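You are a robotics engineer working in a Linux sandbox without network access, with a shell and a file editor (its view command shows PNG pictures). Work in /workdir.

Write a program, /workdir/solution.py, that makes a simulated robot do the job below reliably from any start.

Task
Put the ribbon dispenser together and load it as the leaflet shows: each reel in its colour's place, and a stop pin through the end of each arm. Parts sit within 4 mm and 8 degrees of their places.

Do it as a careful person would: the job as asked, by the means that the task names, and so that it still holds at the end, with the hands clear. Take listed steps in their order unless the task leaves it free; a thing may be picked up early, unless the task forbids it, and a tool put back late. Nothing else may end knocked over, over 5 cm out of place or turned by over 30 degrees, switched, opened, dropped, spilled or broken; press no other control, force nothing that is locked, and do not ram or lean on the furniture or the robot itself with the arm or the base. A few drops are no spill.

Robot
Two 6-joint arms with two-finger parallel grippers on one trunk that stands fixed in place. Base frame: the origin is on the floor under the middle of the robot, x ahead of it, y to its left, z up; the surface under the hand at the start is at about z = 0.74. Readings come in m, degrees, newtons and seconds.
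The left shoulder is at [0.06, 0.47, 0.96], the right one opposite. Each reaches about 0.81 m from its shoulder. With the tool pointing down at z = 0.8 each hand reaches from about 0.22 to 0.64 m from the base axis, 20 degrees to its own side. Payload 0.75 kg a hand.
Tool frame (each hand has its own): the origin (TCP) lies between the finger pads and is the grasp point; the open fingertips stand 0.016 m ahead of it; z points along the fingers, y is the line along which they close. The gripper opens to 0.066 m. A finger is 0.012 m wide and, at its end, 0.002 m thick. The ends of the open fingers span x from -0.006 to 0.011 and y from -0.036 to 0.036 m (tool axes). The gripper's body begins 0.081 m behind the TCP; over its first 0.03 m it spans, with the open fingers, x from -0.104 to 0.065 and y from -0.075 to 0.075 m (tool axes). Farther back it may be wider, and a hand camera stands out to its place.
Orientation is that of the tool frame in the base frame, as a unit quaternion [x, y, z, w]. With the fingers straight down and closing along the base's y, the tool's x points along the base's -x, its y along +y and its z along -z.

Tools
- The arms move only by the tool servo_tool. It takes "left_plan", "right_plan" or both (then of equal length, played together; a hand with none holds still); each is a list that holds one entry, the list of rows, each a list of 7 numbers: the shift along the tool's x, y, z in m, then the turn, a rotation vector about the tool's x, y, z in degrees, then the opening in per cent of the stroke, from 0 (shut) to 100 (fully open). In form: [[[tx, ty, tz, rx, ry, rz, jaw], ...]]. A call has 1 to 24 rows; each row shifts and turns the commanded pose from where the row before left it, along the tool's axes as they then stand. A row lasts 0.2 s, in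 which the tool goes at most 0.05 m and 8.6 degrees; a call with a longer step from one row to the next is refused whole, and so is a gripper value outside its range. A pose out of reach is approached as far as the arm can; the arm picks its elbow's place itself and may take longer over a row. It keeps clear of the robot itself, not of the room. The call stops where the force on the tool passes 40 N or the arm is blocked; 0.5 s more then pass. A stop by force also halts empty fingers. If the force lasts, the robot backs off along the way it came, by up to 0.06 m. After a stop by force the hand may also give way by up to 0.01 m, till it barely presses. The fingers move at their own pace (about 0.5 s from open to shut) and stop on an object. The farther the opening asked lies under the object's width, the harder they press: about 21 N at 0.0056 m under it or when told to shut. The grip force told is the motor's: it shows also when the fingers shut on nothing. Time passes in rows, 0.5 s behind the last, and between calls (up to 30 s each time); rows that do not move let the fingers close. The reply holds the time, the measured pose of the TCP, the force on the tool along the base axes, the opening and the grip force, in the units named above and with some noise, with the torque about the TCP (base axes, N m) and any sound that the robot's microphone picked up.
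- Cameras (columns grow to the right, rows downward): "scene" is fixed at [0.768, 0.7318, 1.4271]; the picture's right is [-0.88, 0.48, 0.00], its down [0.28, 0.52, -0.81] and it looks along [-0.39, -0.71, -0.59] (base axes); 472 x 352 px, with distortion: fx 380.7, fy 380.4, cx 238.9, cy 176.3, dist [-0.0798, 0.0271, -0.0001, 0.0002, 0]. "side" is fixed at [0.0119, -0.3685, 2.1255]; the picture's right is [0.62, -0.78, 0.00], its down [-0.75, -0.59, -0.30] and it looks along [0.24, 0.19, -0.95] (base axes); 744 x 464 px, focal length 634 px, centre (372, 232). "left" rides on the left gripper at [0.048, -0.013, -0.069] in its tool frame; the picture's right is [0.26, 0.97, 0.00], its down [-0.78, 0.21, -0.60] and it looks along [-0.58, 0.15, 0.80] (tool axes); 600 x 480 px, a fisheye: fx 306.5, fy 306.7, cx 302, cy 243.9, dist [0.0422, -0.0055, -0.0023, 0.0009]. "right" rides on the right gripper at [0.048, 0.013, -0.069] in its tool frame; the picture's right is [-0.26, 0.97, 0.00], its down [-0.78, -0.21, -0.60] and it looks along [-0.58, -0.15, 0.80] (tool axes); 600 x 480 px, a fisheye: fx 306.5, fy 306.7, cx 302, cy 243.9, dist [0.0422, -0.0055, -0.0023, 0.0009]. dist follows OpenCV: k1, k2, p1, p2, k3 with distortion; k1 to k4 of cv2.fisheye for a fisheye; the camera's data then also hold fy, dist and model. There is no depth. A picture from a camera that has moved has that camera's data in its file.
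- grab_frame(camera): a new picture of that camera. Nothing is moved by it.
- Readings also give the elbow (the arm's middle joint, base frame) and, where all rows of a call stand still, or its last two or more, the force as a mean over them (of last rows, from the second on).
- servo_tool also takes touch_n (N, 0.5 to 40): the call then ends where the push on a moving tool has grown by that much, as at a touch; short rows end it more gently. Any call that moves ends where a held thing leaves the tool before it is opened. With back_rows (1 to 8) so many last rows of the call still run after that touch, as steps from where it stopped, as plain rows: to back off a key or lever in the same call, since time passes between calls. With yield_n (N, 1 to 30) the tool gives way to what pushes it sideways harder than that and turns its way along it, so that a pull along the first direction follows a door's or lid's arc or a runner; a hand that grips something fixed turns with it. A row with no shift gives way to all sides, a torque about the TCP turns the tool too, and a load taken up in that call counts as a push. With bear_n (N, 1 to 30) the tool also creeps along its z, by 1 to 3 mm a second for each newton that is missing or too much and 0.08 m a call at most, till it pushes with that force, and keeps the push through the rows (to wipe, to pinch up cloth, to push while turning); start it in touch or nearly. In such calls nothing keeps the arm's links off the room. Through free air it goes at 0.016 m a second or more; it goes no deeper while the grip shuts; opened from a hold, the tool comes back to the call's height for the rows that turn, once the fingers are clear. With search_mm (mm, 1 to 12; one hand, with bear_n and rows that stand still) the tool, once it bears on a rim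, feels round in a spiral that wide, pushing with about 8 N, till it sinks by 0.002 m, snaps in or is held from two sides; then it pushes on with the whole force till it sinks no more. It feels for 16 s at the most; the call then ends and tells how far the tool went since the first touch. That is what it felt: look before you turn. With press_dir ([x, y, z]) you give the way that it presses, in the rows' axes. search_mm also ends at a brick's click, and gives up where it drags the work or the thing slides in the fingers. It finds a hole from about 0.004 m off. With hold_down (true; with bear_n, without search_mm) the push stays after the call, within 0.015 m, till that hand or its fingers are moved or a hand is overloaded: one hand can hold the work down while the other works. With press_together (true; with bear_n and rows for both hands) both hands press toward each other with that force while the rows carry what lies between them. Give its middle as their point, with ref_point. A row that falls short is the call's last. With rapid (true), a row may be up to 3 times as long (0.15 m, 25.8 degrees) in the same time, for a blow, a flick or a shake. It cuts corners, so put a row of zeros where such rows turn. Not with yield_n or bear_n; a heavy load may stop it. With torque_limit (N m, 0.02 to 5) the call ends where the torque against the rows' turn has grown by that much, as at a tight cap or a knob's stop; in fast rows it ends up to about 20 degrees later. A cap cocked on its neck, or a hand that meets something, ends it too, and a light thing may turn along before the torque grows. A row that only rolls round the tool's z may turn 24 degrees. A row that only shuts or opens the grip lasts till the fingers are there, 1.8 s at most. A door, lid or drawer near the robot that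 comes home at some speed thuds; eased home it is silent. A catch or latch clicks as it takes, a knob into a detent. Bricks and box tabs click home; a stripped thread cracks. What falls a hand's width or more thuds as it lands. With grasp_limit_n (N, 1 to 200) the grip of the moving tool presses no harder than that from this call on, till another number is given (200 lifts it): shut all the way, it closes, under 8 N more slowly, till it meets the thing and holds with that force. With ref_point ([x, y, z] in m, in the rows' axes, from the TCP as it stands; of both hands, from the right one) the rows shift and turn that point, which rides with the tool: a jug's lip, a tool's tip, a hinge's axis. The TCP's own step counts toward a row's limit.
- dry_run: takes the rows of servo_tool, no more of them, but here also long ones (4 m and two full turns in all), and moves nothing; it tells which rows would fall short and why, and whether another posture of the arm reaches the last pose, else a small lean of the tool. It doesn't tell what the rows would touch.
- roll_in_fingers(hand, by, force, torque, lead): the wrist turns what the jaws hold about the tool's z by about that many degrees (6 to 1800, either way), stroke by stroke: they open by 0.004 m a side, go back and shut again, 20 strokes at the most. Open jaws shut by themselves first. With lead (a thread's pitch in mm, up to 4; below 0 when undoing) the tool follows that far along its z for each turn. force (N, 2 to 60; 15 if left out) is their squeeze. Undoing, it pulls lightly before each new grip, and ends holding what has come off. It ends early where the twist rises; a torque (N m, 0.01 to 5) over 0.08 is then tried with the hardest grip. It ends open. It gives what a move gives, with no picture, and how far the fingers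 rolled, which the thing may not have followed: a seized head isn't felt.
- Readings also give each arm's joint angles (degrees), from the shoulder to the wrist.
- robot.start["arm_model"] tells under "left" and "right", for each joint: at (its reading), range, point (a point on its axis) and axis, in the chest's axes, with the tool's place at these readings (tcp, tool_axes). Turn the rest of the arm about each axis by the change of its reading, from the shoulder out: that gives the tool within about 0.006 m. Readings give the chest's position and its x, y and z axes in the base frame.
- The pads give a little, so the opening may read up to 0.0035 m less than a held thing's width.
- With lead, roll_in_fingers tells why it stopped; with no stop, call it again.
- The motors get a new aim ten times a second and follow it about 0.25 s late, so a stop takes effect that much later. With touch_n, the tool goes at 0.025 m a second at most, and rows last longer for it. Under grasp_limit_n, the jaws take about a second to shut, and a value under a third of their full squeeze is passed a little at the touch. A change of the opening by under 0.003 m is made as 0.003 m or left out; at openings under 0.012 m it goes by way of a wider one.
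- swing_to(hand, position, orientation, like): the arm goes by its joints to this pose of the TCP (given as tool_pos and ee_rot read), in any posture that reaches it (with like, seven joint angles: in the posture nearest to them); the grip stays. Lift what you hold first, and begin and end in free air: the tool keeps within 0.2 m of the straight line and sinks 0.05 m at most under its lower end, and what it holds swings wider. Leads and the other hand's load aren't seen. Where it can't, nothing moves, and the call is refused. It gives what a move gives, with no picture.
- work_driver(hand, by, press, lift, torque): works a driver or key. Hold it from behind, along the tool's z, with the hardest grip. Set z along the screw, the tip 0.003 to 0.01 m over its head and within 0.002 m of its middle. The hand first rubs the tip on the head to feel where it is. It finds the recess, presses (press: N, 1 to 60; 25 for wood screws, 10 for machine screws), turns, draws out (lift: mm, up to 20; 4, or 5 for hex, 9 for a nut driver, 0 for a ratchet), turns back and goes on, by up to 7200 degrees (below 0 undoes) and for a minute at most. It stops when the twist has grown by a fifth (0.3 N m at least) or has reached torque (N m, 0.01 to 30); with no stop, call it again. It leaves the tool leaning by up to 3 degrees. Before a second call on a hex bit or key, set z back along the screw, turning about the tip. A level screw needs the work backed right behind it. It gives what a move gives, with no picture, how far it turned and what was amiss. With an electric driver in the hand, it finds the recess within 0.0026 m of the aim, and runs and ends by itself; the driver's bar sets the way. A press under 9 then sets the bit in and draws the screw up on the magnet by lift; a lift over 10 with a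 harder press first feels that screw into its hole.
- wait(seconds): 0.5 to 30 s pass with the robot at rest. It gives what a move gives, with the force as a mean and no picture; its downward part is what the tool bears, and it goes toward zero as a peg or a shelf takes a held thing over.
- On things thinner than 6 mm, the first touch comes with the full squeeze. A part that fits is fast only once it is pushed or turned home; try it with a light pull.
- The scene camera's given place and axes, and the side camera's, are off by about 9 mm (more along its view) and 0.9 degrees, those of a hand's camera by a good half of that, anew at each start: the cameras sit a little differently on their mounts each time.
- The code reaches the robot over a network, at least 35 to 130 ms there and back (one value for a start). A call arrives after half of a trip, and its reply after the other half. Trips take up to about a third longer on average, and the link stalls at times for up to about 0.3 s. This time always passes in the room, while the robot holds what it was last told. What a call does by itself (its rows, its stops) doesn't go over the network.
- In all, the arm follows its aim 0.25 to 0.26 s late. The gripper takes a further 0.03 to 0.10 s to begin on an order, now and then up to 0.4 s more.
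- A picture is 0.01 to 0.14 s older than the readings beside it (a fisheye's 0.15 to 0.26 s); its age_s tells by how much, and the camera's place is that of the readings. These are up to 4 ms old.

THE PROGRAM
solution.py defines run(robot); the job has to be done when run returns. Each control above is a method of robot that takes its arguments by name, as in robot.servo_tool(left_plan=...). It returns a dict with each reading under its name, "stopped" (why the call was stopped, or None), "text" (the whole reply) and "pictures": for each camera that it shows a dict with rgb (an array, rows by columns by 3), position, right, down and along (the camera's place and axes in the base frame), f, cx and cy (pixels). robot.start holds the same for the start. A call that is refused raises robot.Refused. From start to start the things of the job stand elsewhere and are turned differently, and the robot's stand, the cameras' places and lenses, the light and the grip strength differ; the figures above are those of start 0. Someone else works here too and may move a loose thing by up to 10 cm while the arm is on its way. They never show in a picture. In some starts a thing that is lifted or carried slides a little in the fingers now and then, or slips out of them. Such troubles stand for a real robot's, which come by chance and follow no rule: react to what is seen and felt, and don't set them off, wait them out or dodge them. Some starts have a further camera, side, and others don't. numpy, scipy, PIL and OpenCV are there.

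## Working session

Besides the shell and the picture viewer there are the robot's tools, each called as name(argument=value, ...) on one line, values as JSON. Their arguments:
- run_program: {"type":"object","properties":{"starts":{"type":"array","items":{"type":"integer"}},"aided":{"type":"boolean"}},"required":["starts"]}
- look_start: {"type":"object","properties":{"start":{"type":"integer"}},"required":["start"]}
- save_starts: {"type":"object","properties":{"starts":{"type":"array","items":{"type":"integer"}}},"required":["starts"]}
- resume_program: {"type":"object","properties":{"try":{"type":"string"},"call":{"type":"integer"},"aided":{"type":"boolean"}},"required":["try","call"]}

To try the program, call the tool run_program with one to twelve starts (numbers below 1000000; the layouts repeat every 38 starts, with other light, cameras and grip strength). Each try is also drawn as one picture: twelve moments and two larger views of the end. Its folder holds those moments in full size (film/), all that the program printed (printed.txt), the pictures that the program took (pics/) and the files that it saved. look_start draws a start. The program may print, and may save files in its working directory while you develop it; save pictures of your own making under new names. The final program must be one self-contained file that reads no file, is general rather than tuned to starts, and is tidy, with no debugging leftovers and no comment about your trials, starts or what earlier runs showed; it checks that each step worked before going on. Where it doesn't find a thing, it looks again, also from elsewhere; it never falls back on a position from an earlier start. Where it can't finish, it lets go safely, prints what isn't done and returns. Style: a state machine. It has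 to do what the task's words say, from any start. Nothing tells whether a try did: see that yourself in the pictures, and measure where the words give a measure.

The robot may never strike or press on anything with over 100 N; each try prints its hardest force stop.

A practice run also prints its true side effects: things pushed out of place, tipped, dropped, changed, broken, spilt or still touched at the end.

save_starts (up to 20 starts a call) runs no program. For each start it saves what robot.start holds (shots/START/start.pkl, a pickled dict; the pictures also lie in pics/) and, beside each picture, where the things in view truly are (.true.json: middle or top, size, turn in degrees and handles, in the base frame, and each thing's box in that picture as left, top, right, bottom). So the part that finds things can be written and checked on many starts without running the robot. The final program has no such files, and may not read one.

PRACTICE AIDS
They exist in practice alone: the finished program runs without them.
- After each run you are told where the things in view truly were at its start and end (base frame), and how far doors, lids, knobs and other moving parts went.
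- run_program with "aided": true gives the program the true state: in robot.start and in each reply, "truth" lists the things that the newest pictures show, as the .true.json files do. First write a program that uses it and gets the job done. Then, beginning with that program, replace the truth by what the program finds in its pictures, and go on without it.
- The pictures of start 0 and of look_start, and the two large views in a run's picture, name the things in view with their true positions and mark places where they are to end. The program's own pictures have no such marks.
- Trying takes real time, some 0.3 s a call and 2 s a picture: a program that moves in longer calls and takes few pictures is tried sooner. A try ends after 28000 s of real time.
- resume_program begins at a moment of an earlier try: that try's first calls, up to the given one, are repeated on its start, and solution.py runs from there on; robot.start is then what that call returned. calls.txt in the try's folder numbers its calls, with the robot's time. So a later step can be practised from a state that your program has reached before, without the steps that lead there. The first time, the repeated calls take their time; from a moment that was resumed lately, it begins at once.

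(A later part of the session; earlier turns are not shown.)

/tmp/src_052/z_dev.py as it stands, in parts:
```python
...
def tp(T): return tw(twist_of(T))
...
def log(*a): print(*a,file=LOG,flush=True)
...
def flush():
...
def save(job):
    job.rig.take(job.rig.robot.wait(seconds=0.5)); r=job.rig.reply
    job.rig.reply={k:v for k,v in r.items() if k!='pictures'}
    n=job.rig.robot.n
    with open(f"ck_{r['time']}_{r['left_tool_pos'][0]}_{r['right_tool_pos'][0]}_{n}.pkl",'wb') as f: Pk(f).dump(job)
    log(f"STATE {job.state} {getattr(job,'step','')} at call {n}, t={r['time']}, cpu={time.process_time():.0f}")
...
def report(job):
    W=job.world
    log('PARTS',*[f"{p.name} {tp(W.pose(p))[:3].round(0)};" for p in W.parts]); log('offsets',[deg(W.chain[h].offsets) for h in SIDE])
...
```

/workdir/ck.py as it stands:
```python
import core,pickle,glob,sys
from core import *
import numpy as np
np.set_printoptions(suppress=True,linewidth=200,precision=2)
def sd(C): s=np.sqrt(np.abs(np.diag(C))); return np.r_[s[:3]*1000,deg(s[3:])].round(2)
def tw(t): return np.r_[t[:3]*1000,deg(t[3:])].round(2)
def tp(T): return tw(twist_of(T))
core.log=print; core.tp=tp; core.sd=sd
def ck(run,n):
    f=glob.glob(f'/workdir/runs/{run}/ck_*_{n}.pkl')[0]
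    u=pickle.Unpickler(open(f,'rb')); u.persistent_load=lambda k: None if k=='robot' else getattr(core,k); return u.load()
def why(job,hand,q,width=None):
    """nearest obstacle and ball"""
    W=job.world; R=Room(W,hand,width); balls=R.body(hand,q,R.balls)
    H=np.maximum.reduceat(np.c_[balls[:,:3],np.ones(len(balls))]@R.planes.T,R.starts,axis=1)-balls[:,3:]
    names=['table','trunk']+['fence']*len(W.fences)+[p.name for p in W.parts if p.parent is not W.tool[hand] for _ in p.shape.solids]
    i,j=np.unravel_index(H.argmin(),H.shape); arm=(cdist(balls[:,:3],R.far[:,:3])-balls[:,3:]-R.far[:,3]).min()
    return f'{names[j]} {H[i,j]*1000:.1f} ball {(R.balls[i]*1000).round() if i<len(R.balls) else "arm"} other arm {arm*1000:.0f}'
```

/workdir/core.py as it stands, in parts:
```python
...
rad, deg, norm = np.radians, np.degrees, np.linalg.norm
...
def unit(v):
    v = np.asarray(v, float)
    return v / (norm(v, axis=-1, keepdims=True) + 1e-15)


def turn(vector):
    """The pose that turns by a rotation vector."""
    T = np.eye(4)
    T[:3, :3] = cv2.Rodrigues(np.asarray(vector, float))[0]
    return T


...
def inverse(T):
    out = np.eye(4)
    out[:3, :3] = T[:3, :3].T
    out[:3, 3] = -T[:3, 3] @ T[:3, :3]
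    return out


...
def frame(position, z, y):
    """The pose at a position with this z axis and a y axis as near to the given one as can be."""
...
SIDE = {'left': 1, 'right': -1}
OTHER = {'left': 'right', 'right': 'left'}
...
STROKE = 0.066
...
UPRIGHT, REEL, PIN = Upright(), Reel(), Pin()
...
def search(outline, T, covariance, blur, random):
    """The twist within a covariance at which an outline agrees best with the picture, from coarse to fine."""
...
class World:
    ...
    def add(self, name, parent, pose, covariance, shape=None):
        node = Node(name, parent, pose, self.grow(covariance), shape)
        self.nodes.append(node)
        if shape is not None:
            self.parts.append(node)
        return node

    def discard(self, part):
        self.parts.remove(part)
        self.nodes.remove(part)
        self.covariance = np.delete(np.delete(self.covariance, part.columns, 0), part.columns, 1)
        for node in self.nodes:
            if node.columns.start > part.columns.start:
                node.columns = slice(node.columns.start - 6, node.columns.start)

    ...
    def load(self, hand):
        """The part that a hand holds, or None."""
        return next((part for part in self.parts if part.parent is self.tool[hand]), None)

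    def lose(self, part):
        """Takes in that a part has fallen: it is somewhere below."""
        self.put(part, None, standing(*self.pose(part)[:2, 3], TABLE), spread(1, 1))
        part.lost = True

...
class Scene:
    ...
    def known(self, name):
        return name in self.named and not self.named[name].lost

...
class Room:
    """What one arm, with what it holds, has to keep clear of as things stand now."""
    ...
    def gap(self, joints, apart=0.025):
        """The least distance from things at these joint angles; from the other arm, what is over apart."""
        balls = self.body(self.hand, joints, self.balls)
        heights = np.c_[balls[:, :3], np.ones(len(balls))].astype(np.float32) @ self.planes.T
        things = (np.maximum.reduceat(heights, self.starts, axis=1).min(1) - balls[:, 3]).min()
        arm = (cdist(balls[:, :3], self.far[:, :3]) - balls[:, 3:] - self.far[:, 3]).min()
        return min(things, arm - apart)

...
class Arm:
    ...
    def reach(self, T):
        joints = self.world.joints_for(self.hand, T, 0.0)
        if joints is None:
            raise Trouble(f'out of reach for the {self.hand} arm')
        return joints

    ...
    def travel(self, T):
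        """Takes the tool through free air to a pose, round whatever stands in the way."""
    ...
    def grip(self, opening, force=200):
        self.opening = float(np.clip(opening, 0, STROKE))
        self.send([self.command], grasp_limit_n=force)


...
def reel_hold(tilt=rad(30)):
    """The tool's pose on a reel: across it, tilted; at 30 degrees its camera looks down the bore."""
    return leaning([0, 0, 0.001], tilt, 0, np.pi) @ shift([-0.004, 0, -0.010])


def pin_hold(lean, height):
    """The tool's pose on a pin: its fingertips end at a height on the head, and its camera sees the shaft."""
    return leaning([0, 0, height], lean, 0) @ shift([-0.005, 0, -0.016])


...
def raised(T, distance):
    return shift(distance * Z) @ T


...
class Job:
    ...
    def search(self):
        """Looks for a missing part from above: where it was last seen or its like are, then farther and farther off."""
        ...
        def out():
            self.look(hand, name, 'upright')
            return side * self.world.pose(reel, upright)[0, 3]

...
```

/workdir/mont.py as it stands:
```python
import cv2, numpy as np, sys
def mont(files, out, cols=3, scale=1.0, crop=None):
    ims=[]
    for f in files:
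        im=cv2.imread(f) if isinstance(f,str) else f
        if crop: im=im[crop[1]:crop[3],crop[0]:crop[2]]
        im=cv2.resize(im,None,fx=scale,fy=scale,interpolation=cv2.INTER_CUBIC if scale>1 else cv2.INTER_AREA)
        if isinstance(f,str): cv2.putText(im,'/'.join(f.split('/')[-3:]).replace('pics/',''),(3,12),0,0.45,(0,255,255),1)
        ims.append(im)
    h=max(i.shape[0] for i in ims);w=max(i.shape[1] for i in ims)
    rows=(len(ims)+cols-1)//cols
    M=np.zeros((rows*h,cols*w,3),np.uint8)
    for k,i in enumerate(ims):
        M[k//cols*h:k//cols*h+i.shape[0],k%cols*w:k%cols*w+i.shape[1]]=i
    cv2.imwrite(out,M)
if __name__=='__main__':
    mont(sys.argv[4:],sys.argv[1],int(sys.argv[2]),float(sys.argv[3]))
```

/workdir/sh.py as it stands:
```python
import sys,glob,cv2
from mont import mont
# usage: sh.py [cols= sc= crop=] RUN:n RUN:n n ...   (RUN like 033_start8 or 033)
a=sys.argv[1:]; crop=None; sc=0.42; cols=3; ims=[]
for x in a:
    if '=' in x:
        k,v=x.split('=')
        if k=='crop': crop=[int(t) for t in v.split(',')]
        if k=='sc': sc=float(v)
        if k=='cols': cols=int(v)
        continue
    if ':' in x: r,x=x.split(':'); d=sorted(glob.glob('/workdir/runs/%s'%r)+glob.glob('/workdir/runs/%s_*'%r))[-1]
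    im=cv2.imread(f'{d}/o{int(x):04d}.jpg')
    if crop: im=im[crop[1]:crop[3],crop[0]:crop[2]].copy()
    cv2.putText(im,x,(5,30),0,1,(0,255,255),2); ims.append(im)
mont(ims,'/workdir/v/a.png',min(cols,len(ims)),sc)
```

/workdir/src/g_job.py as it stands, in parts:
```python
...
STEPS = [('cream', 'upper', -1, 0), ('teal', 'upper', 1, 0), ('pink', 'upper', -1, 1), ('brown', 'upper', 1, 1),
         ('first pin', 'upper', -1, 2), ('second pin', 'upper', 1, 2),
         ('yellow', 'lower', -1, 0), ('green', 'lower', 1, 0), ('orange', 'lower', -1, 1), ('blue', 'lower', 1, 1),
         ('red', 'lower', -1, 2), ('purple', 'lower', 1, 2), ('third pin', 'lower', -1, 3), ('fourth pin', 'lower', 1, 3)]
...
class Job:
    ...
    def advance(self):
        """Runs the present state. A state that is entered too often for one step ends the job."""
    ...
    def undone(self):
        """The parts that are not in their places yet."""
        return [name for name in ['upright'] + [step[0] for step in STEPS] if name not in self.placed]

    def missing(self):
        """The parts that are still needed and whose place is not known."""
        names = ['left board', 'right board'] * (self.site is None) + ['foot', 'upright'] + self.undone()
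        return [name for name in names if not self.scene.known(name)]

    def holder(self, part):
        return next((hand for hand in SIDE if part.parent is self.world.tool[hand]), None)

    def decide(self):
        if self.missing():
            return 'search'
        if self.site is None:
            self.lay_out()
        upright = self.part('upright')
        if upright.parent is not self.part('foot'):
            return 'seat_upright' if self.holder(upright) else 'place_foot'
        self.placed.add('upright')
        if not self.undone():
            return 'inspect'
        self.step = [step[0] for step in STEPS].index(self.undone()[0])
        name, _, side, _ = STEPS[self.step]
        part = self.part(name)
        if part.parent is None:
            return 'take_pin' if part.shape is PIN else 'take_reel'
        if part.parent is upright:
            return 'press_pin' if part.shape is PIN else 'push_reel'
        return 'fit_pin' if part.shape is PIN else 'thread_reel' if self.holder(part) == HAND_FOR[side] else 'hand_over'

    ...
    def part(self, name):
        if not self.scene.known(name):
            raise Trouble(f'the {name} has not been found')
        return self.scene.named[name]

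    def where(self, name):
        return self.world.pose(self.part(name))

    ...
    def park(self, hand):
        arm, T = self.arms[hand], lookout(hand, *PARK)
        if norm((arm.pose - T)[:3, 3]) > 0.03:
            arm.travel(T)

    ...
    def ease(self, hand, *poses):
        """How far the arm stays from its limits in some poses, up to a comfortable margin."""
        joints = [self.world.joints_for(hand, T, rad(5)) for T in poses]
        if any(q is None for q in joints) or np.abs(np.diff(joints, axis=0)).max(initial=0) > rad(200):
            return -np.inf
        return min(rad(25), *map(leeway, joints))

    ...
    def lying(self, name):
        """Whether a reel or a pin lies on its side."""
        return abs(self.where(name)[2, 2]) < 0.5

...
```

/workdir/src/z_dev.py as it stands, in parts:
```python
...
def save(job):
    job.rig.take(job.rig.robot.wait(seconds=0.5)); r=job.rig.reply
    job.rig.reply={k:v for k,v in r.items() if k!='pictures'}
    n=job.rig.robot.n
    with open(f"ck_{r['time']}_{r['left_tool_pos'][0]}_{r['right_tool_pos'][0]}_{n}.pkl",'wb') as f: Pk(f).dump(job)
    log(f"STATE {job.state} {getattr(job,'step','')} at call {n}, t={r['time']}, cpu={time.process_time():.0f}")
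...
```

View /workdir/runs/053_start233/film.png

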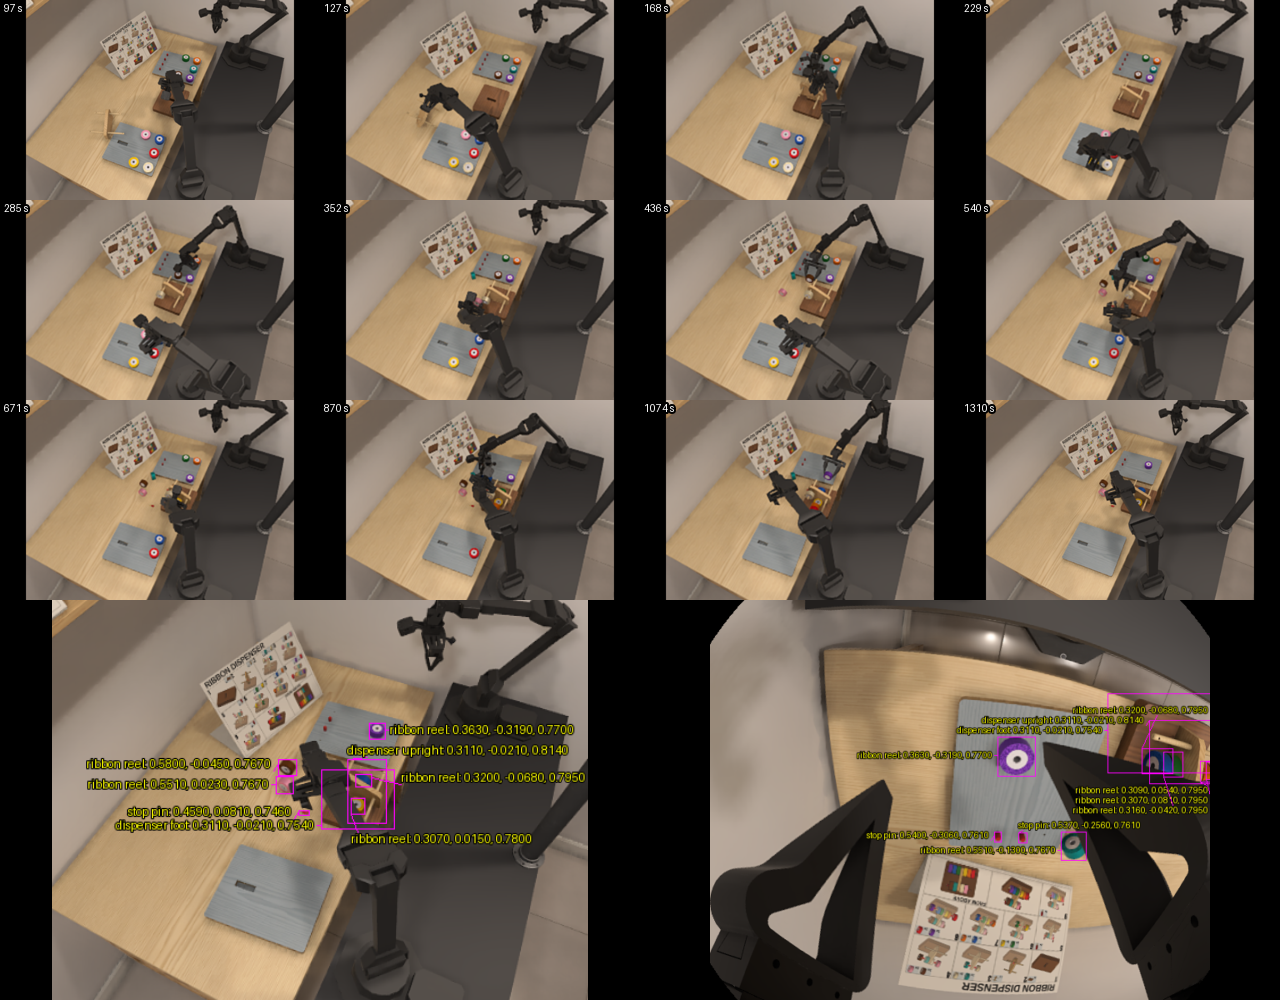

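```bash
cd /workdir && sed -i 's/return abs(self.where(name)\[2, 2\]) < 0.5/return bool(abs(self.where(name)[2, 2]) < 0.5)/' src/g_job.py && cat > exp_drop.py <<'EOF'
def run(robot):
    job=load(robot); rnd=np.random.default_rng(int(abs(robot.start['left_tool_pos'][0])*1e4)); dropped=set()
    try:
        while job.state:
            name=STEPS[job.step][0]
            if job.state in('thread_reel','fit_pin') and name not in dropped and job.holder(job.part(name)) and name in DROP:
                dropped.add(name); part=job.part(name); hand=job.holder(part); arm=job.arms[hand]
                try:
                    job.park(OTHER[hand])
                    for k in range(30):
                        p=job.site[:3,3]+[rnd.uniform(-0.02,0.15),SIDE[hand]*rnd.uniform(0.1,0.3),rnd.uniform(0.09,0.2)]
                        axis=unit([rnd.uniform(-.5,.5),SIDE[hand],rnd.uniform(0,1)]) if part.shape is REEL else unit([rnd.uniform(-.3,.3),rnd.uniform(-.3,.3),1])
                        T=frame(p,axis,X*SIDE[hand]*(-1 if part.shape is REEL else 1))@turn(Z*rnd.uniform(-3,3))@inverse(part.pose)
                        if job.ease(hand,T)>rad(10) and T[2,2]<-0.4 and Room(job.world,hand).gap(arm.reach(T))>0.02: break
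                    arm.travel(T); log('DROP',name,tp(job.where(name))[:3])
                    arm.grip(STROKE); arm.grip(0)
                except Trouble as t: log('   dropped:',t)
                job.state='decide'
            if job.state=='give_up' or job.failures[job.step,'search']:
                name=(job.missing() or [name])[0]; log('SKIP',name)
                if name in('foot','upright'): break
                for h,a in job.arms.items():
                    if job.world.load(h) is not None: a.grip(STROKE); job.world.lose(job.world.load(h))
                job.failures[job.step,'search']=0; job.placed.add(name); job.visits.clear()
                job.world.discard(job.scene.named.pop(name)) if not job.scene.known(name) else None; job.state='decide'
            if job.state=='inspect': break
            if job.state not in('decide','recover'): save(job)
            job.advance()
        save(job); print('undone:',job.undone())
    except Exception:
        flush(); log(traceback.format_exc()); print(traceback.format_exc().splitlines()[-1])
    flush(); report(job)
DROP=[s[0] for s in STEPS]
EOF
python3 build.py && python3 build.py exp_drop.py && python3 -c "import solution" && echo ok
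```

```text
ok
```

run_program(starts=[0,23])

```text
start 0: the program ran to its end; ended at 1788 s after 1005 calls; force stops 0; side effects: none; picture: runs/054_start0/film.png
truly, at the start (base frame, m): dispenser foot middle [0.445, 0.018, 0.754], turned 83.0 degrees; dispenser upright middle [0.49, 0.341, 0.81], turned -87.0 degrees; ribbon reel middle [0.376, 0.421, 0.77], turned -87.0 degrees; ribbon reel middle [0.302, -0.364, 0.77], turned -89.0 degrees; ribbon reel middle [0.281, 0.34, 0.77], turned -27.0 degrees; ribbon reel middle [0.386, -0.362, 0.77], turned -89.0 degrees; ribbon reel middle [0.301, 0.245, 0.77], turned -87.0 degrees; ribbon reel middle [0.297, -0.192, 0.77], turned -89.0 degrees; ribbon reel middle [0.292, 0.417, 0.77], turned -87.0 degrees; ribbon reel middle [0.385, 0.249, 0.77], turned -87.0 degrees; ribbon reel middle [0.342, -0.278, 0.77], turned -95.0 degrees; ribbon reel middle [0.381, -0.19, 0.77], turned -89.0 degrees; stop pin middle [0.52, -0.197, 0.761], turned -89.0 degrees; stop pin middle [0.522, -0.247, 0.761], turned -89.0 degrees; stop pin middle [0.523, -0.297, 0.761], turned -89.0 degrees; stop pin middle [0.524, -0.347, 0.761], turned -89.0 degrees
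truly, at the end (base frame, m): dispenser foot middle [0.35, 0.009, 0.754], turned 90.0 degrees; dispenser upright middle [0.35, 0.009, 0.814], turned -90.0 degrees; ribbon reel middle [0.479, 0.208, 0.765], turned -174.0 degrees; ribbon reel middle [0.3, 0.052, 0.81], turned 0.0 degrees; ribbon reel middle [0.3, 0.077, 0.81], turned -180.0 degrees; ribbon reel middle [0.301, -0.013, 0.81], turned -180.0 degrees; ribbon reel middle [0.301, -0.038, 0.81], turned -180.0 degrees; ribbon reel middle [0.301, -0.063, 0.81], turned 0.0 degrees; ribbon reel middle [0.4, 0.031, 0.855], turned 0.0 degrees; ribbon reel middle [0.4, 0.056, 0.855], turned -180.0 degrees; ribbon reel middle [0.401, -0.012, 0.855], turned 0.0 degrees; ribbon reel middle [0.4, -0.038, 0.855], turned -180.0 degrees; stop pin middle [0.299, 0.102, 0.819], turned -117.0 degrees; stop pin middle [0.4, 0.077, 0.864], turned 22.0 degrees; stop pin middle [0.272, -0.451, 0.746], turned 115.0 degrees; stop pin middle [0.491, -0.222, 0.764], turned -133.0 degrees
undone: []

start 23: the program ran to its end; ended at 1368 s after 835 calls; force stops 0; side effects: none; picture: runs/054_start23/film.png
truly, at the start (base frame, m): dispenser foot middle [0.447, 0.054, 0.754], turned 79.0 degrees; dispenser upright middle [0.501, 0.354, 0.81], turned -89.0 degrees; ribbon reel middle [0.389, 0.438, 0.77], turned -89.0 degrees; ribbon reel middle [0.293, -0.361, 0.77], turned -90.0 degrees; ribbon reel middle [0.349, 0.362, 0.77], turned 89.0 degrees; ribbon reel middle [0.377, -0.361, 0.771], turned -90.0 degrees; ribbon reel middle [0.309, 0.264, 0.77], turned -89.0 degrees; ribbon reel middle [0.292, -0.189, 0.77], turned -90.0 degrees; ribbon reel middle [0.305, 0.436, 0.77], turned -89.0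 degrees; ribbon reel middle [0.393, 0.266, 0.77], turned -89.0 degrees; ribbon reel middle [0.334, -0.281, 0.77], turned 178.0 degrees; ribbon reel middle [0.376, -0.189, 0.77], turned -90.0 degrees; stop pin middle [0.515, -0.2, 0.761], turned -90.0 degrees; stop pin middle [0.515, -0.25, 0.761], turned -90.0 degrees; stop pin middle [0.515, -0.3, 0.761], turned -90.0 degrees; stop pin middle [0.516, -0.35, 0.761], turned -90.0 degrees
truly, at the end (base frame, m): dispenser foot middle [0.353, -0.002, 0.754], turned 90.0 degrees; dispenser upright middle [0.353, -0.002, 0.814], turned -90.0 degrees; ribbon reel middle [0.303, 0.019, 0.81], turned 180.0 degrees; ribbon reel middle [0.303, 0.044, 0.81], turned 0.0 degrees; ribbon reel middle [0.303, 0.07, 0.81], turned 0.0 degrees; ribbon reel middle [0.303, -0.024, 0.81], turned -180.0 degrees; ribbon reel middle [0.468, -0.147, 0.768], turned 123.0 degrees; ribbon reel middle [0.303, -0.071, 0.81], turned -180.0 degrees; ribbon reel middle [0.403, 0.019, 0.855], turned -180.0 degrees; ribbon reel middle [0.403, 0.044, 0.855], turned 0.0 degrees; ribbon reel middle [0.678, -0.075, 0.767], turned -177.0 degrees; ribbon reel middle [0.403, -0.047, 0.855], turned 0.0 degrees; stop pin middle [0.492, -0.186, 0.764], turned -134.0 degrees; stop pin middle [0.31, -0.115, 0.746], turned -67.0 degrees; stop pin middle [0.631, -0.087, 0.746], turned -52.0 degrees; stop pin middle [0.328, -0.18, 0.764], turned -1.0 degrees
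undone: []
```

```bash
cd /workdir; ls runs | tail -4; for r in 054_start0 054_start23; do echo $r; grep "DROP\|SKIP\|TROUBLE\|fallen\|in hand" runs/$r/log.txt | cut -c1-130 | awk '/^fallen/{if(c++<0)print; f=$0; n++; next} {if(n){print "   (" n " views) " f; n=0} print}' | head -90; done
```

```text
052_start243
053_start233
054_start0
054_start23
054_start0
in hand [ 1.07 -0.28  0.48  0.23 -0.98 -0.33] 0.0176
in hand cream 0 [ 0.65 -0.17  0.08 -0.84  0.77  0.  ] 0.0527
DROP cream [455.1  171.02 895.04]
   (1 views) fallen cream 3 [0.93, 0.93, 0.36, 0.28, 0.27, 0.15, 0.1]
in hand cream 0 [-0.4  -0.19  0.06 -0.95 -0.62 -0.  ] 0.0525
in hand teal 0 [-0.43  0.14 -0.    0.8   2.36  0.  ] 0.0525
DROP teal [ 463.18 -225.56  892.18]
   (1 views) fallen teal 1 [0.92, 0.9, 0.41, 0.23]
in hand teal 0 [-0.11  0.22  0.49  1.24 -0.8  -0.  ] 0.0525
in hand pink 0 [-0.87 -0.16  1.   -1.14  0.13 -0.  ] 0.0525
DROP pink [457.19 196.02 888.4 ]
   (1 views) fallen pink 1 [0.84, 0.84, 0.64, 0.49]
in hand pink 0 [-0.71 -0.13  0.24 -0.33 -0.01 -0.  ] 0.0525
in hand brown 0 [-0.81  0.08  1.28  0.73  0.24  0.  ] 0.0527
DROP brown [ 408.21 -263.83  906.36]
   (1 views) fallen brown 3 [0.77, 0.76, 0.52, 0.43, 0.39, 0.33, 0.28, 0.24, 0.22, 0.19]
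in hand brown 0 [-0.6   0.1  -0.31  0.32 -0.09 -0.  ] 0.0525
in hand first pin 0 [-0.78 -0.33  1.48  0.07 -0.2  -0.  ] 0.0113
DROP first pin [ 464.03 -227.45  936.24]
   (2 views) fallen first pin 8 [0.87, 0.58, 0.5, 0.48, 0.45, 0.43, 0.41, 0.37, 0.33, 0.28]
in hand first pin 0 [-0.76 -0.27  0.85  0.05 -0.1  -0.  ] 0.0109
in hand second pin 0 [-1.78 -0.33  1.51  0.16 -0.29  0.  ] 0.0113
DROP second pin [ 339.93 -260.39  862.25]
   (1 views) fallen second pin 5 [0.54, 0.43, 0.42, 0.41, 0.4, 0.37, 0.35, 0.34, 0.33, 0.33]
TROUBLE take_pin 5 the second pin does not show where it should be
   (1 views) fallen second pin 2 [0.81, 0.57, 0.48, 0.44, 0.41, 0.37, 0.35, 0.34, 0.31, 0.22]
TROUBLE take_pin 5 the second pin does not show where it should be
   (1 views) fallen second pin 2 [0.62, 0.52, 0.42, 0.39, 0.35, 0.32, 0.31, 0.31, 0.25, 0.19]
TROUBLE take_pin 5 the second pin does not show where it should be
   (1 views) fallen second pin 2 [0.81, 0.55, 0.48, 0.46, 0.39, 0.36, 0.33, 0.32, 0.29, 0.27]
TROUBLE take_pin 5 the second pin is out of reach
TROUBLE take_pin 5 the second pin is out of reach
TROUBLE take_pin 5 the second pin is out of reach
TROUBLE take_pin 5 the second pin is out of reach
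TROUBLE take_pin 5 the second pin is out of reach
TROUBLE take_pin 5 the second pin is out of reach
SKIP second pin
in hand yellow 0 [ 0.18 -0.18  1.02 -1.06  0.05 -0.  ] 0.0525
DROP yellow [483.73 171.36 916.82]
   (23 views) fallen yellow 3 [0.77, 0.48, 0.41, 0.39, 0.38, 0.35, 0.34, 0.33, 0.3, 0.29]
TROUBLE take_reel 6 the yellow is out of reach
TROUBLE take_reel 6 the yellow is out of reach
TROUBLE take_reel 6 the yellow is out of reach
TROUBLE take_reel 6 the yellow is out of reach
TROUBLE take_reel 6 the yellow is out of reach
TROUBLE take_reel 6 the yellow is out of reach
TROUBLE take_reel 6 the yellow is out of reach
TROUBLE take_reel 6 the yellow is out of reach
TROUBLE take_reel 6 the yellow is out of reach
SKIP yellow
in hand green 0 [ 0.21  0.13  1.2   0.47 -0.17 -0.  ] 0.0527
DROP green [ 382.07 -218.99  918.05]
   (1 views) fallen green 1 [0.6, 0.49, 0.39, 0.34, 0.3, 0.26, 0.21, 0.16]
in hand green 1 [-0.69  0.1   1.28 -0.08  0.84  0.  ] 0.0529
in hand orange 0 [ 0.95  0.16  0.35  0.71  0.68 -0.  ] 0.0527
in hand [-0.08 -0.25  0.25  0.41  0.89  0.  ]
DROP orange [372.93 228.43 957.42]
   (1 views) fallen orange 2 [0.84, 0.84, 0.46, 0.39, 0.38, 0.36, 0.34, 0.33, 0.31, 0.29]
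in hand orange 0 [ 1.04 -0.13  0.4  -0.54 -0.35 -0.  ] 0.0525
in hand blue 0 [ 1.04 -0.16  0.63 -1.14  0.18 -0.  ] 0.0525
in hand [1.45 0.2  0.46 1.15 0.93 0.  ]
DROP blue [ 475.98 -276.74  940.3 ]
   (1 views) fallen blue 2 []
in hand blue 0 [-1.26  0.21  0.69  0.4   0.76  0.  ] 0.0527
in hand red 0 [-0.3  -0.2   0.4  -0.96  0.84 -0.  ] 0.0523
DROP red [364.75 291.82 964.89]
   (1 views) fallen red 1 [0.97, 0.97, 0.61, 0.28]
in hand red 0 [ 2.74 -0.12  0.13 -0.47 -0.35  0.  ] 0.0525
in hand purple 0 [-1.25  0.1   0.48  1.57  0.99  0.  ] 0.0525
DROP purple [ 366.91 -250.69  930.72]
   (1 views) fallen purple 1 [0.46, 0.41, 0.38, 0.29]
in hand purple 0 [ 0.82  0.16 -0.21  1.28 -1.12 -0.  ] 0.0525
in hand third pin 0 [-0.02 -0.31  1.41  0.14 -0.73  0.  ] 0.0113
DROP third pin [ 417.42 -284.57  930.64]
   (4 views) fallen third pin 6 [0.84, 0.7, 0.44, 0.43, 0.39, 0.34, 0.27, 0.23, 0.21, 0.18]
in hand third pin 1 [-0.86 -0.25 -0.41 -0.36  1.    0.  ] 0.0113
TROUBLE take_pin 13 the fourth pin does not show where it should be
   (4 views) fallen fourth pin 3 [0.74, 0.66, 0.54, 0.52, 0.48, 0.45, 0.36, 0.32, 0.29, 0.28]
TROUBLE take_pin 13 the fourth pin is out of reach
TROUBLE take_pin 13 the fourth pin is out of reach
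TROUBLE take_pin 13 the fourth pin is out of reach
TROUBLE take_pin 13 the fourth pin is out of reach
TROUBLE take_pin 13 the fourth pin is out of reach
TROUBLE take_pin 13 the fourth pin is out of reach
TROUBLE take_pin 13 the fourth pin is out of reach
TROUBLE take_pin 13 the fourth pin is out of reach
TROUBLE take_pin 13 the fourth pin is out of reach
SKIP fourth pin
054_start23
in hand [-2.14 -1.61 -3.14  1.03  1.25 -0.13] 0.0175
in hand cream 0 [-0.86 -0.1  -0.21 -0.9  -0.11  0.  ] 0.0524
DROP cream [414.39 116.11 924.42]
   (3 views) fallen cream 3 [0.52, 0.44, 0.43, 0.41, 0.39, 0.36, 0.33, 0.3, 0.28, 0.27]
in hand cream 0 [ 0.65 -0.1  -0.51 -0.27  0.54 -0.  ] 0.0523
TROUBLE take_reel 1 the teal does not show where it should be
   (1 views) fallen teal 1 [0.6, 0.46, 0.43, 0.37]
in hand teal 0 [ 0.73  0.06  0.17  0.11 -0.09  0.  ] 0.0526
DROP teal [ 456.57 -103.17  950.23]
   (6 views) fallen teal 1 [1.0, 1.0, 0.47, 0.3]
TROUBLE take_reel 1 the teal is out of reach
TROUBLE take_reel 1 the teal is out of reach
TROUBLE take_reel 1 the teal is out of reach
TROUBLE take_reel 1 the teal is out of reach
TROUBLE take_reel 1 the teal is out of reach
TROUBLE take_reel 1 the teal is out of reach
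TROUBLE take_reel 1 the teal is out of reach
TROUBLE take_reel 1 the teal is out of reach
SKIP teal
in hand pink 0 [ 1.23 -0.06  2.04 -0.85 -0.52  0.  ] 0.0522
DROP pink [340.29 158.27 880.55]
   (1 views) fallen pink 1 [0.6, 0.51, 0.45, 0.36]
in hand pink 0 [ 0.27 -0.03  0.96 -0.51 -0.62  0.  ] 0.0523
in hand brown 0 [ 0.69  0.02  0.76  0.63 -0.12 -0.  ] 0.0523
DROP brown [ 422.37 -125.16  868.11]
   (1 views) fallen brown 2 [0.56, 0.53, 0.5, 0.46, 0.33, 0.27, 0.25]
in hand brown 1 [-0.36  0.03  0.25  0.39 -0.6  -0.  ] 0.0523
in hand first pin 0 [1.64 0.1  0.83 1.11 5.01 0.  ] 0.011
DROP first pin [ 332.22 -110.3   916.92]
   (1 views) fallen first pin 10 [0.79, 0.72, 0.72, 0.7, 0.58, 0.58, 0.57, 0.56, 0.5, 0.43]
TROUBLE take_pin 4 the first pin is out of reach
TROUBLE take_pin 4 the first pin is out of reach
TROUBLE take_pin 4 the first pin is out of reach
TROUBLE take_pin 4 the first pin is out of reach
TROUBLE take_pin 4 the first pin is out of reach
TROUBLE take_pin 4 the first pin is out of reach
TROUBLE take_pin 4 the first pin is out of reach
TROUBLE take_pin 4 the first pin is out of reach
TROUBLE take_pin 4 the first pin is out of reach
SKIP first pin
in hand second pin 0 [-0.32 -0.18  0.75 -0.59 -0.53  0.  ] 0.011
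DROP second pin [ 448.68 -197.65  871.46]
   (1 views) fallen second pin 4 [0.98, 0.85, 0.6, 0.51, 0.45, 0.41, 0.34, 0.32, 0.29, 0.28]
TROUBLE take_pin 5 the second pin is out of reach
TROUBLE take_pin 5 the second pin is out of reach
TROUBLE take_pin 5 the second pin is out of reach
TROUBLE take_pin 5 the second pin is out of reach
TROUBLE take_pin 5 the second pin is out of reach
TROUBLE take_pin 5 the second pin is out of reach
TROUBLE take_pin 5 the second pin is out of reach
TROUBLE take_pin 5 the second pin is out of reach
TROUBLE take_pin 5 the second pin is out of reach
SKIP second pin
in hand yellow 0 [ 0.68 -0.04 -0.53 -0.42  0.4   0.  ] 0.0522
DROP yellow [445.4  261.62 952.83]
   (1 views) fallen yellow 1 [0.55, 0.48, 0.45, 0.41]
in hand yellow 0 [ 0.2  -0.08  1.05 -0.65  0.02 -0.  ] 0.0526
in hand green 0 [-0.59  0.11  0.92  0.43  0.27 -0.  ] 0.0526
DROP green [ 444.27 -225.75  940.5 ]
   (1 views) fallen green 1 [0.59, 0.52, 0.46, 0.41]
in hand green 0 [-0.75  0.1   0.54  0.72  0.05 -0.  ] 0.0522
in hand orange 0 [-0.73  0.09  0.5   0.64  0.63  0.  ] 0.0524
in hand [-0.77 -0.15  0.9  -1.57  0.3  -0.  ]
DROP orange [338.31 138.97 865.38]
   (1 views) fallen orange 2 [0.62, 0.5, 0.42, 0.35]
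in hand orange 0 [-0.16 -0.1   0.06 -0.94  1.36 -0.  ] 0.0523
in hand blue 0 [-0.51 -0.09  0.94 -0.78  0.73 -0.  ] 0.0523
in hand [-0.81  0.09  0.19  0.25  1.23  0.  ]
DROP blue [ 471.68 -125.38  928.24]
   (1 views) fallen blue 2 [0.86, 0.59, 0.56, 0.52, 0.46, 0.42, 0.4, 0.3]
TROUBLE take_reel 9 the blue is out of reach
TROUBLE take_reel 9 the blue is out of reach
TROUBLE take_reel 9 the blue is out of reach
TROUBLE take_reel 9 the blue is out of reach
TROUBLE take_reel 9 the blue is out of reach
TROUBLE take_reel 9 the blue is out of reach
TROUBLE take_reel 9 the blue is out of reach
TROUBLE take_reel 9 the blue is out of reach
TROUBLE take_reel 9 the blue is out of reach
SKIP blue
in hand red 0 [ 0.03 -0.03  1.   -0.39  0.33 -0.  ] 0.0523
DROP red [355.88 137.88 922.6 ]
   (1 views) fallen red 1 [0.5, 0.45, 0.39, 0.35]
in hand red 0 [ 0.91 -0.06 -0.6   0.23  1.08 -0.  ] 0.0524
in hand purple 0 [-0.05  0.11  1.6   0.78  0.2   0.  ] 0.0523
DROP purple [ 350.21 -294.8   963.27]
   (1 views) fallen purple 1 [0.54, 0.5, 0.46, 0.42]
in hand purple 0 [ 0.91  0.11 -0.24  0.93  0.19 -0.  ] 0.0524
in hand third pin 0 [ 0.01 -0.08  0.65  0.17  0.25 -0.  ] 0.0107
DROP third pin [ 487.91 -183.08  913.7 ]
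```

```bash
cd /workdir && cat > t38.py <<'EOF'
from ck import *
import re,sys
core.log=lambda *a:None
for run in sys.argv[1:]:
    L=open(f'runs/{run}/log.txt').read().splitlines(); done=set()
    for i,l in enumerate(L):
        m=re.match(r'TROUBLE take_(pin|reel) (\d+) the (.*) is out of reach',l)
        if not m or m[3] in done: continue
        done.add(m[3]); n=[int(re.search(r'at call (\d+)',x)[1]) for x in L[:i] if x.startswith('STATE')][-1]
        job=ck(run,n); W=job.world; name=m[3]; part=job.part(name); T=job.where(name)
        print(run,name,n,(T[:3,3]*1000).round(),'axis',T[:3,2].round(2),'fence x',round(-min(W.fences[0][:,3][W.fences[0][:,0]<-.9])*-1,3))
        for hand in (['right'] if part.shape is PIN else SIDE):
            room=Room(W,hand,0.03 if part.shape is PIN else STROKE,ignore=[part],alone=True); out=[]
            for t in (30,44,58,75,90,105):
                hold=pin_hold(rad(t),0.010) if part.shape is PIN else reel_hold(rad(t)); best=(-99,None)
                for f in (0,1) if part.shape is REEL else (0,):
                    for s in range(0,360,10):
                        G=T@turn(f*np.pi*X)@turn(Z*rad(s))@hold
                        if G[2,2]<-0.3 and job.ease(hand,raised(G,0.05),G)>-9: best=max(best,(round(min(room.gap(job.arms[hand].reach(raised(G,h))) for h in (0,0.012,0.05))*1000,1),s))
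                out.append(f'{t}:{best[0]}')
            print('    ',hand,*out)
EOF
python3 t38.py 054_start0 054_start23
```

```text
054_start0 second pin 450 [ 476. -238.  763.] axis [ 0.75 -0.66 -0.05] fence x 0.605
     right 30:-99 44:-15.2 58:-5.4 75:-0.4 90:4.0 105:3.5
054_start0 yellow 567 [ 680. -181.  777.] axis [ 0.13  0.99 -0.04] fence x 0.605
     left 30:-99 44:-99 58:-99 75:-99 90:-99 105:-99
     right 30:-99 44:-99 58:-99 75:-93.2 90:-93.3 105:-93.4
054_start0 fourth pin 993 [ 685. -312.  744.] axis [ 0.99  0.06 -0.11] fence x 0.605
     right 30:-99 44:-99 58:-99 75:-99 90:-99 105:-99
054_start23 teal 207 [686. -78. 765.] axis [-0.05  1.    0.  ] fence x 0.605
     left 30:-99 44:-99 58:-99 75:-99 90:-99 105:-99
     right 30:-99 44:-99 58:-99 75:-99 90:-99 105:-99
054_start23 first pin 347 [ 330. -186.  762.] axis [-0.04  1.    0.08] fence x 0.605
     right 30:-24.4 44:-17.5 58:-4.3 75:-5.6 90:-4.6 105:-5.8
054_start23 second pin 377 [ 433. -208.  759.] axis [-0.84 -0.54  0.06] fence x 0.605
     right 30:-20.4 44:-5.1 58:-3.9 75:-2.2 90:-1.3 105:-2.4
054_start23 blue 647 [ 696. -281.  763.] axis [0.54 0.84 0.02] fence x 0.605
     left 30:-99 44:-99 58:-99 75:-99 90:-99 105:-99
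     right 30:-99 44:-99 58:-99 75:-99 90:-99 105:-99
054_start23 third pin 791 [ 494. -188.  759.] axis [ 0.67 -0.72  0.18] fence x 0.605
     right 30:-36.8 44:-11.1 58:-4.6 75:2.2 90:1.9 105:0.9
054_start23 fourth pin 823 [638. -90. 743.] axis [-0.8  -0.6  -0.01] fence x 0.605
     right 30:-36.5 44:-33.9 58:-35.9 75:-99 90:-99 105:-99
```

```bash
cd /workdir && grep -A14 "DROP yellow" runs/054_start0/log.txt | grep -v "^   \[" | cut -c1-150; grep -A14 "DROP blue" runs/054_start23/log.txt | grep -v "^   \[" | cut -c1-150; a=$(grep -A25 "DROP yellow" runs/054_start0/log.txt | grep "  view" | awk '{print "054_start0:"$2}' | head -3); b=$(grep -A25 "DROP blue" runs/054_start23/log.txt | grep "  view" | awk '{print "054_start23:"$2}' | head -1); python3 sh.py cols=2 sc=0.5 $a $b
```

```text
DROP yellow [483.73 171.36 916.82]
   dropped: the yellow has slipped out of the left hand
STATE search 6 at call 474, t=808.6, cpu=93
fallen yellow 1 [0.62, 0.48, 0.39, 0.37]
  view 478 l yellow:0.20/22/1 yellow:0.31/24/13 yellow:0.56/20/29 yellow:0.55/21/5 foot:0.90/10/3 first pin:0.97/18/6 pink:0.90/20/2 cream:0.95/6/1 up
fallen yellow 1 [0.58, 0.48, 0.4, 0.32]
  view 481 l yellow:0.23/23/0 yellow:0.19/24/15 yellow:0.49/20/31 yellow:0.53/21/5 foot:0.72/9/2 first pin:0.97/19/1 pink:0.99/24/1 cream:0.96/8/0 upr
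fallen yellow 1 [0.45]
  view 484 l yellow:0.37/3/5 yellow:0.21/4/2 yellow:0.62/8/31 yellow:0.58/8/5
DROP blue [ 471.68 -125.38  928.24]
   dropped: the blue has slipped out of the right hand
STATE search 9 at call 643, t=1079.3, cpu=106
fallen blue 2 [0.86, 0.59, 0.56, 0.52, 0.46, 0.42, 0.4, 0.3]
STATE take_reel 9 at call 647, t=1089.8, cpu=110
TROUBLE take_reel 9 the blue is out of reach
STATE take_reel 9 at call 648, t=1090.9, cpu=110
TROUBLE take_reel 9 the blue is out of reach
STATE take_reel 9 at call 649, t=1092.1, cpu=110
TROUBLE take_reel 9 the blue is out of reach
STATE take_reel 9 at call 650, t=1093.3, cpu=110
TROUBLE take_reel 9 the blue is out of reach
```

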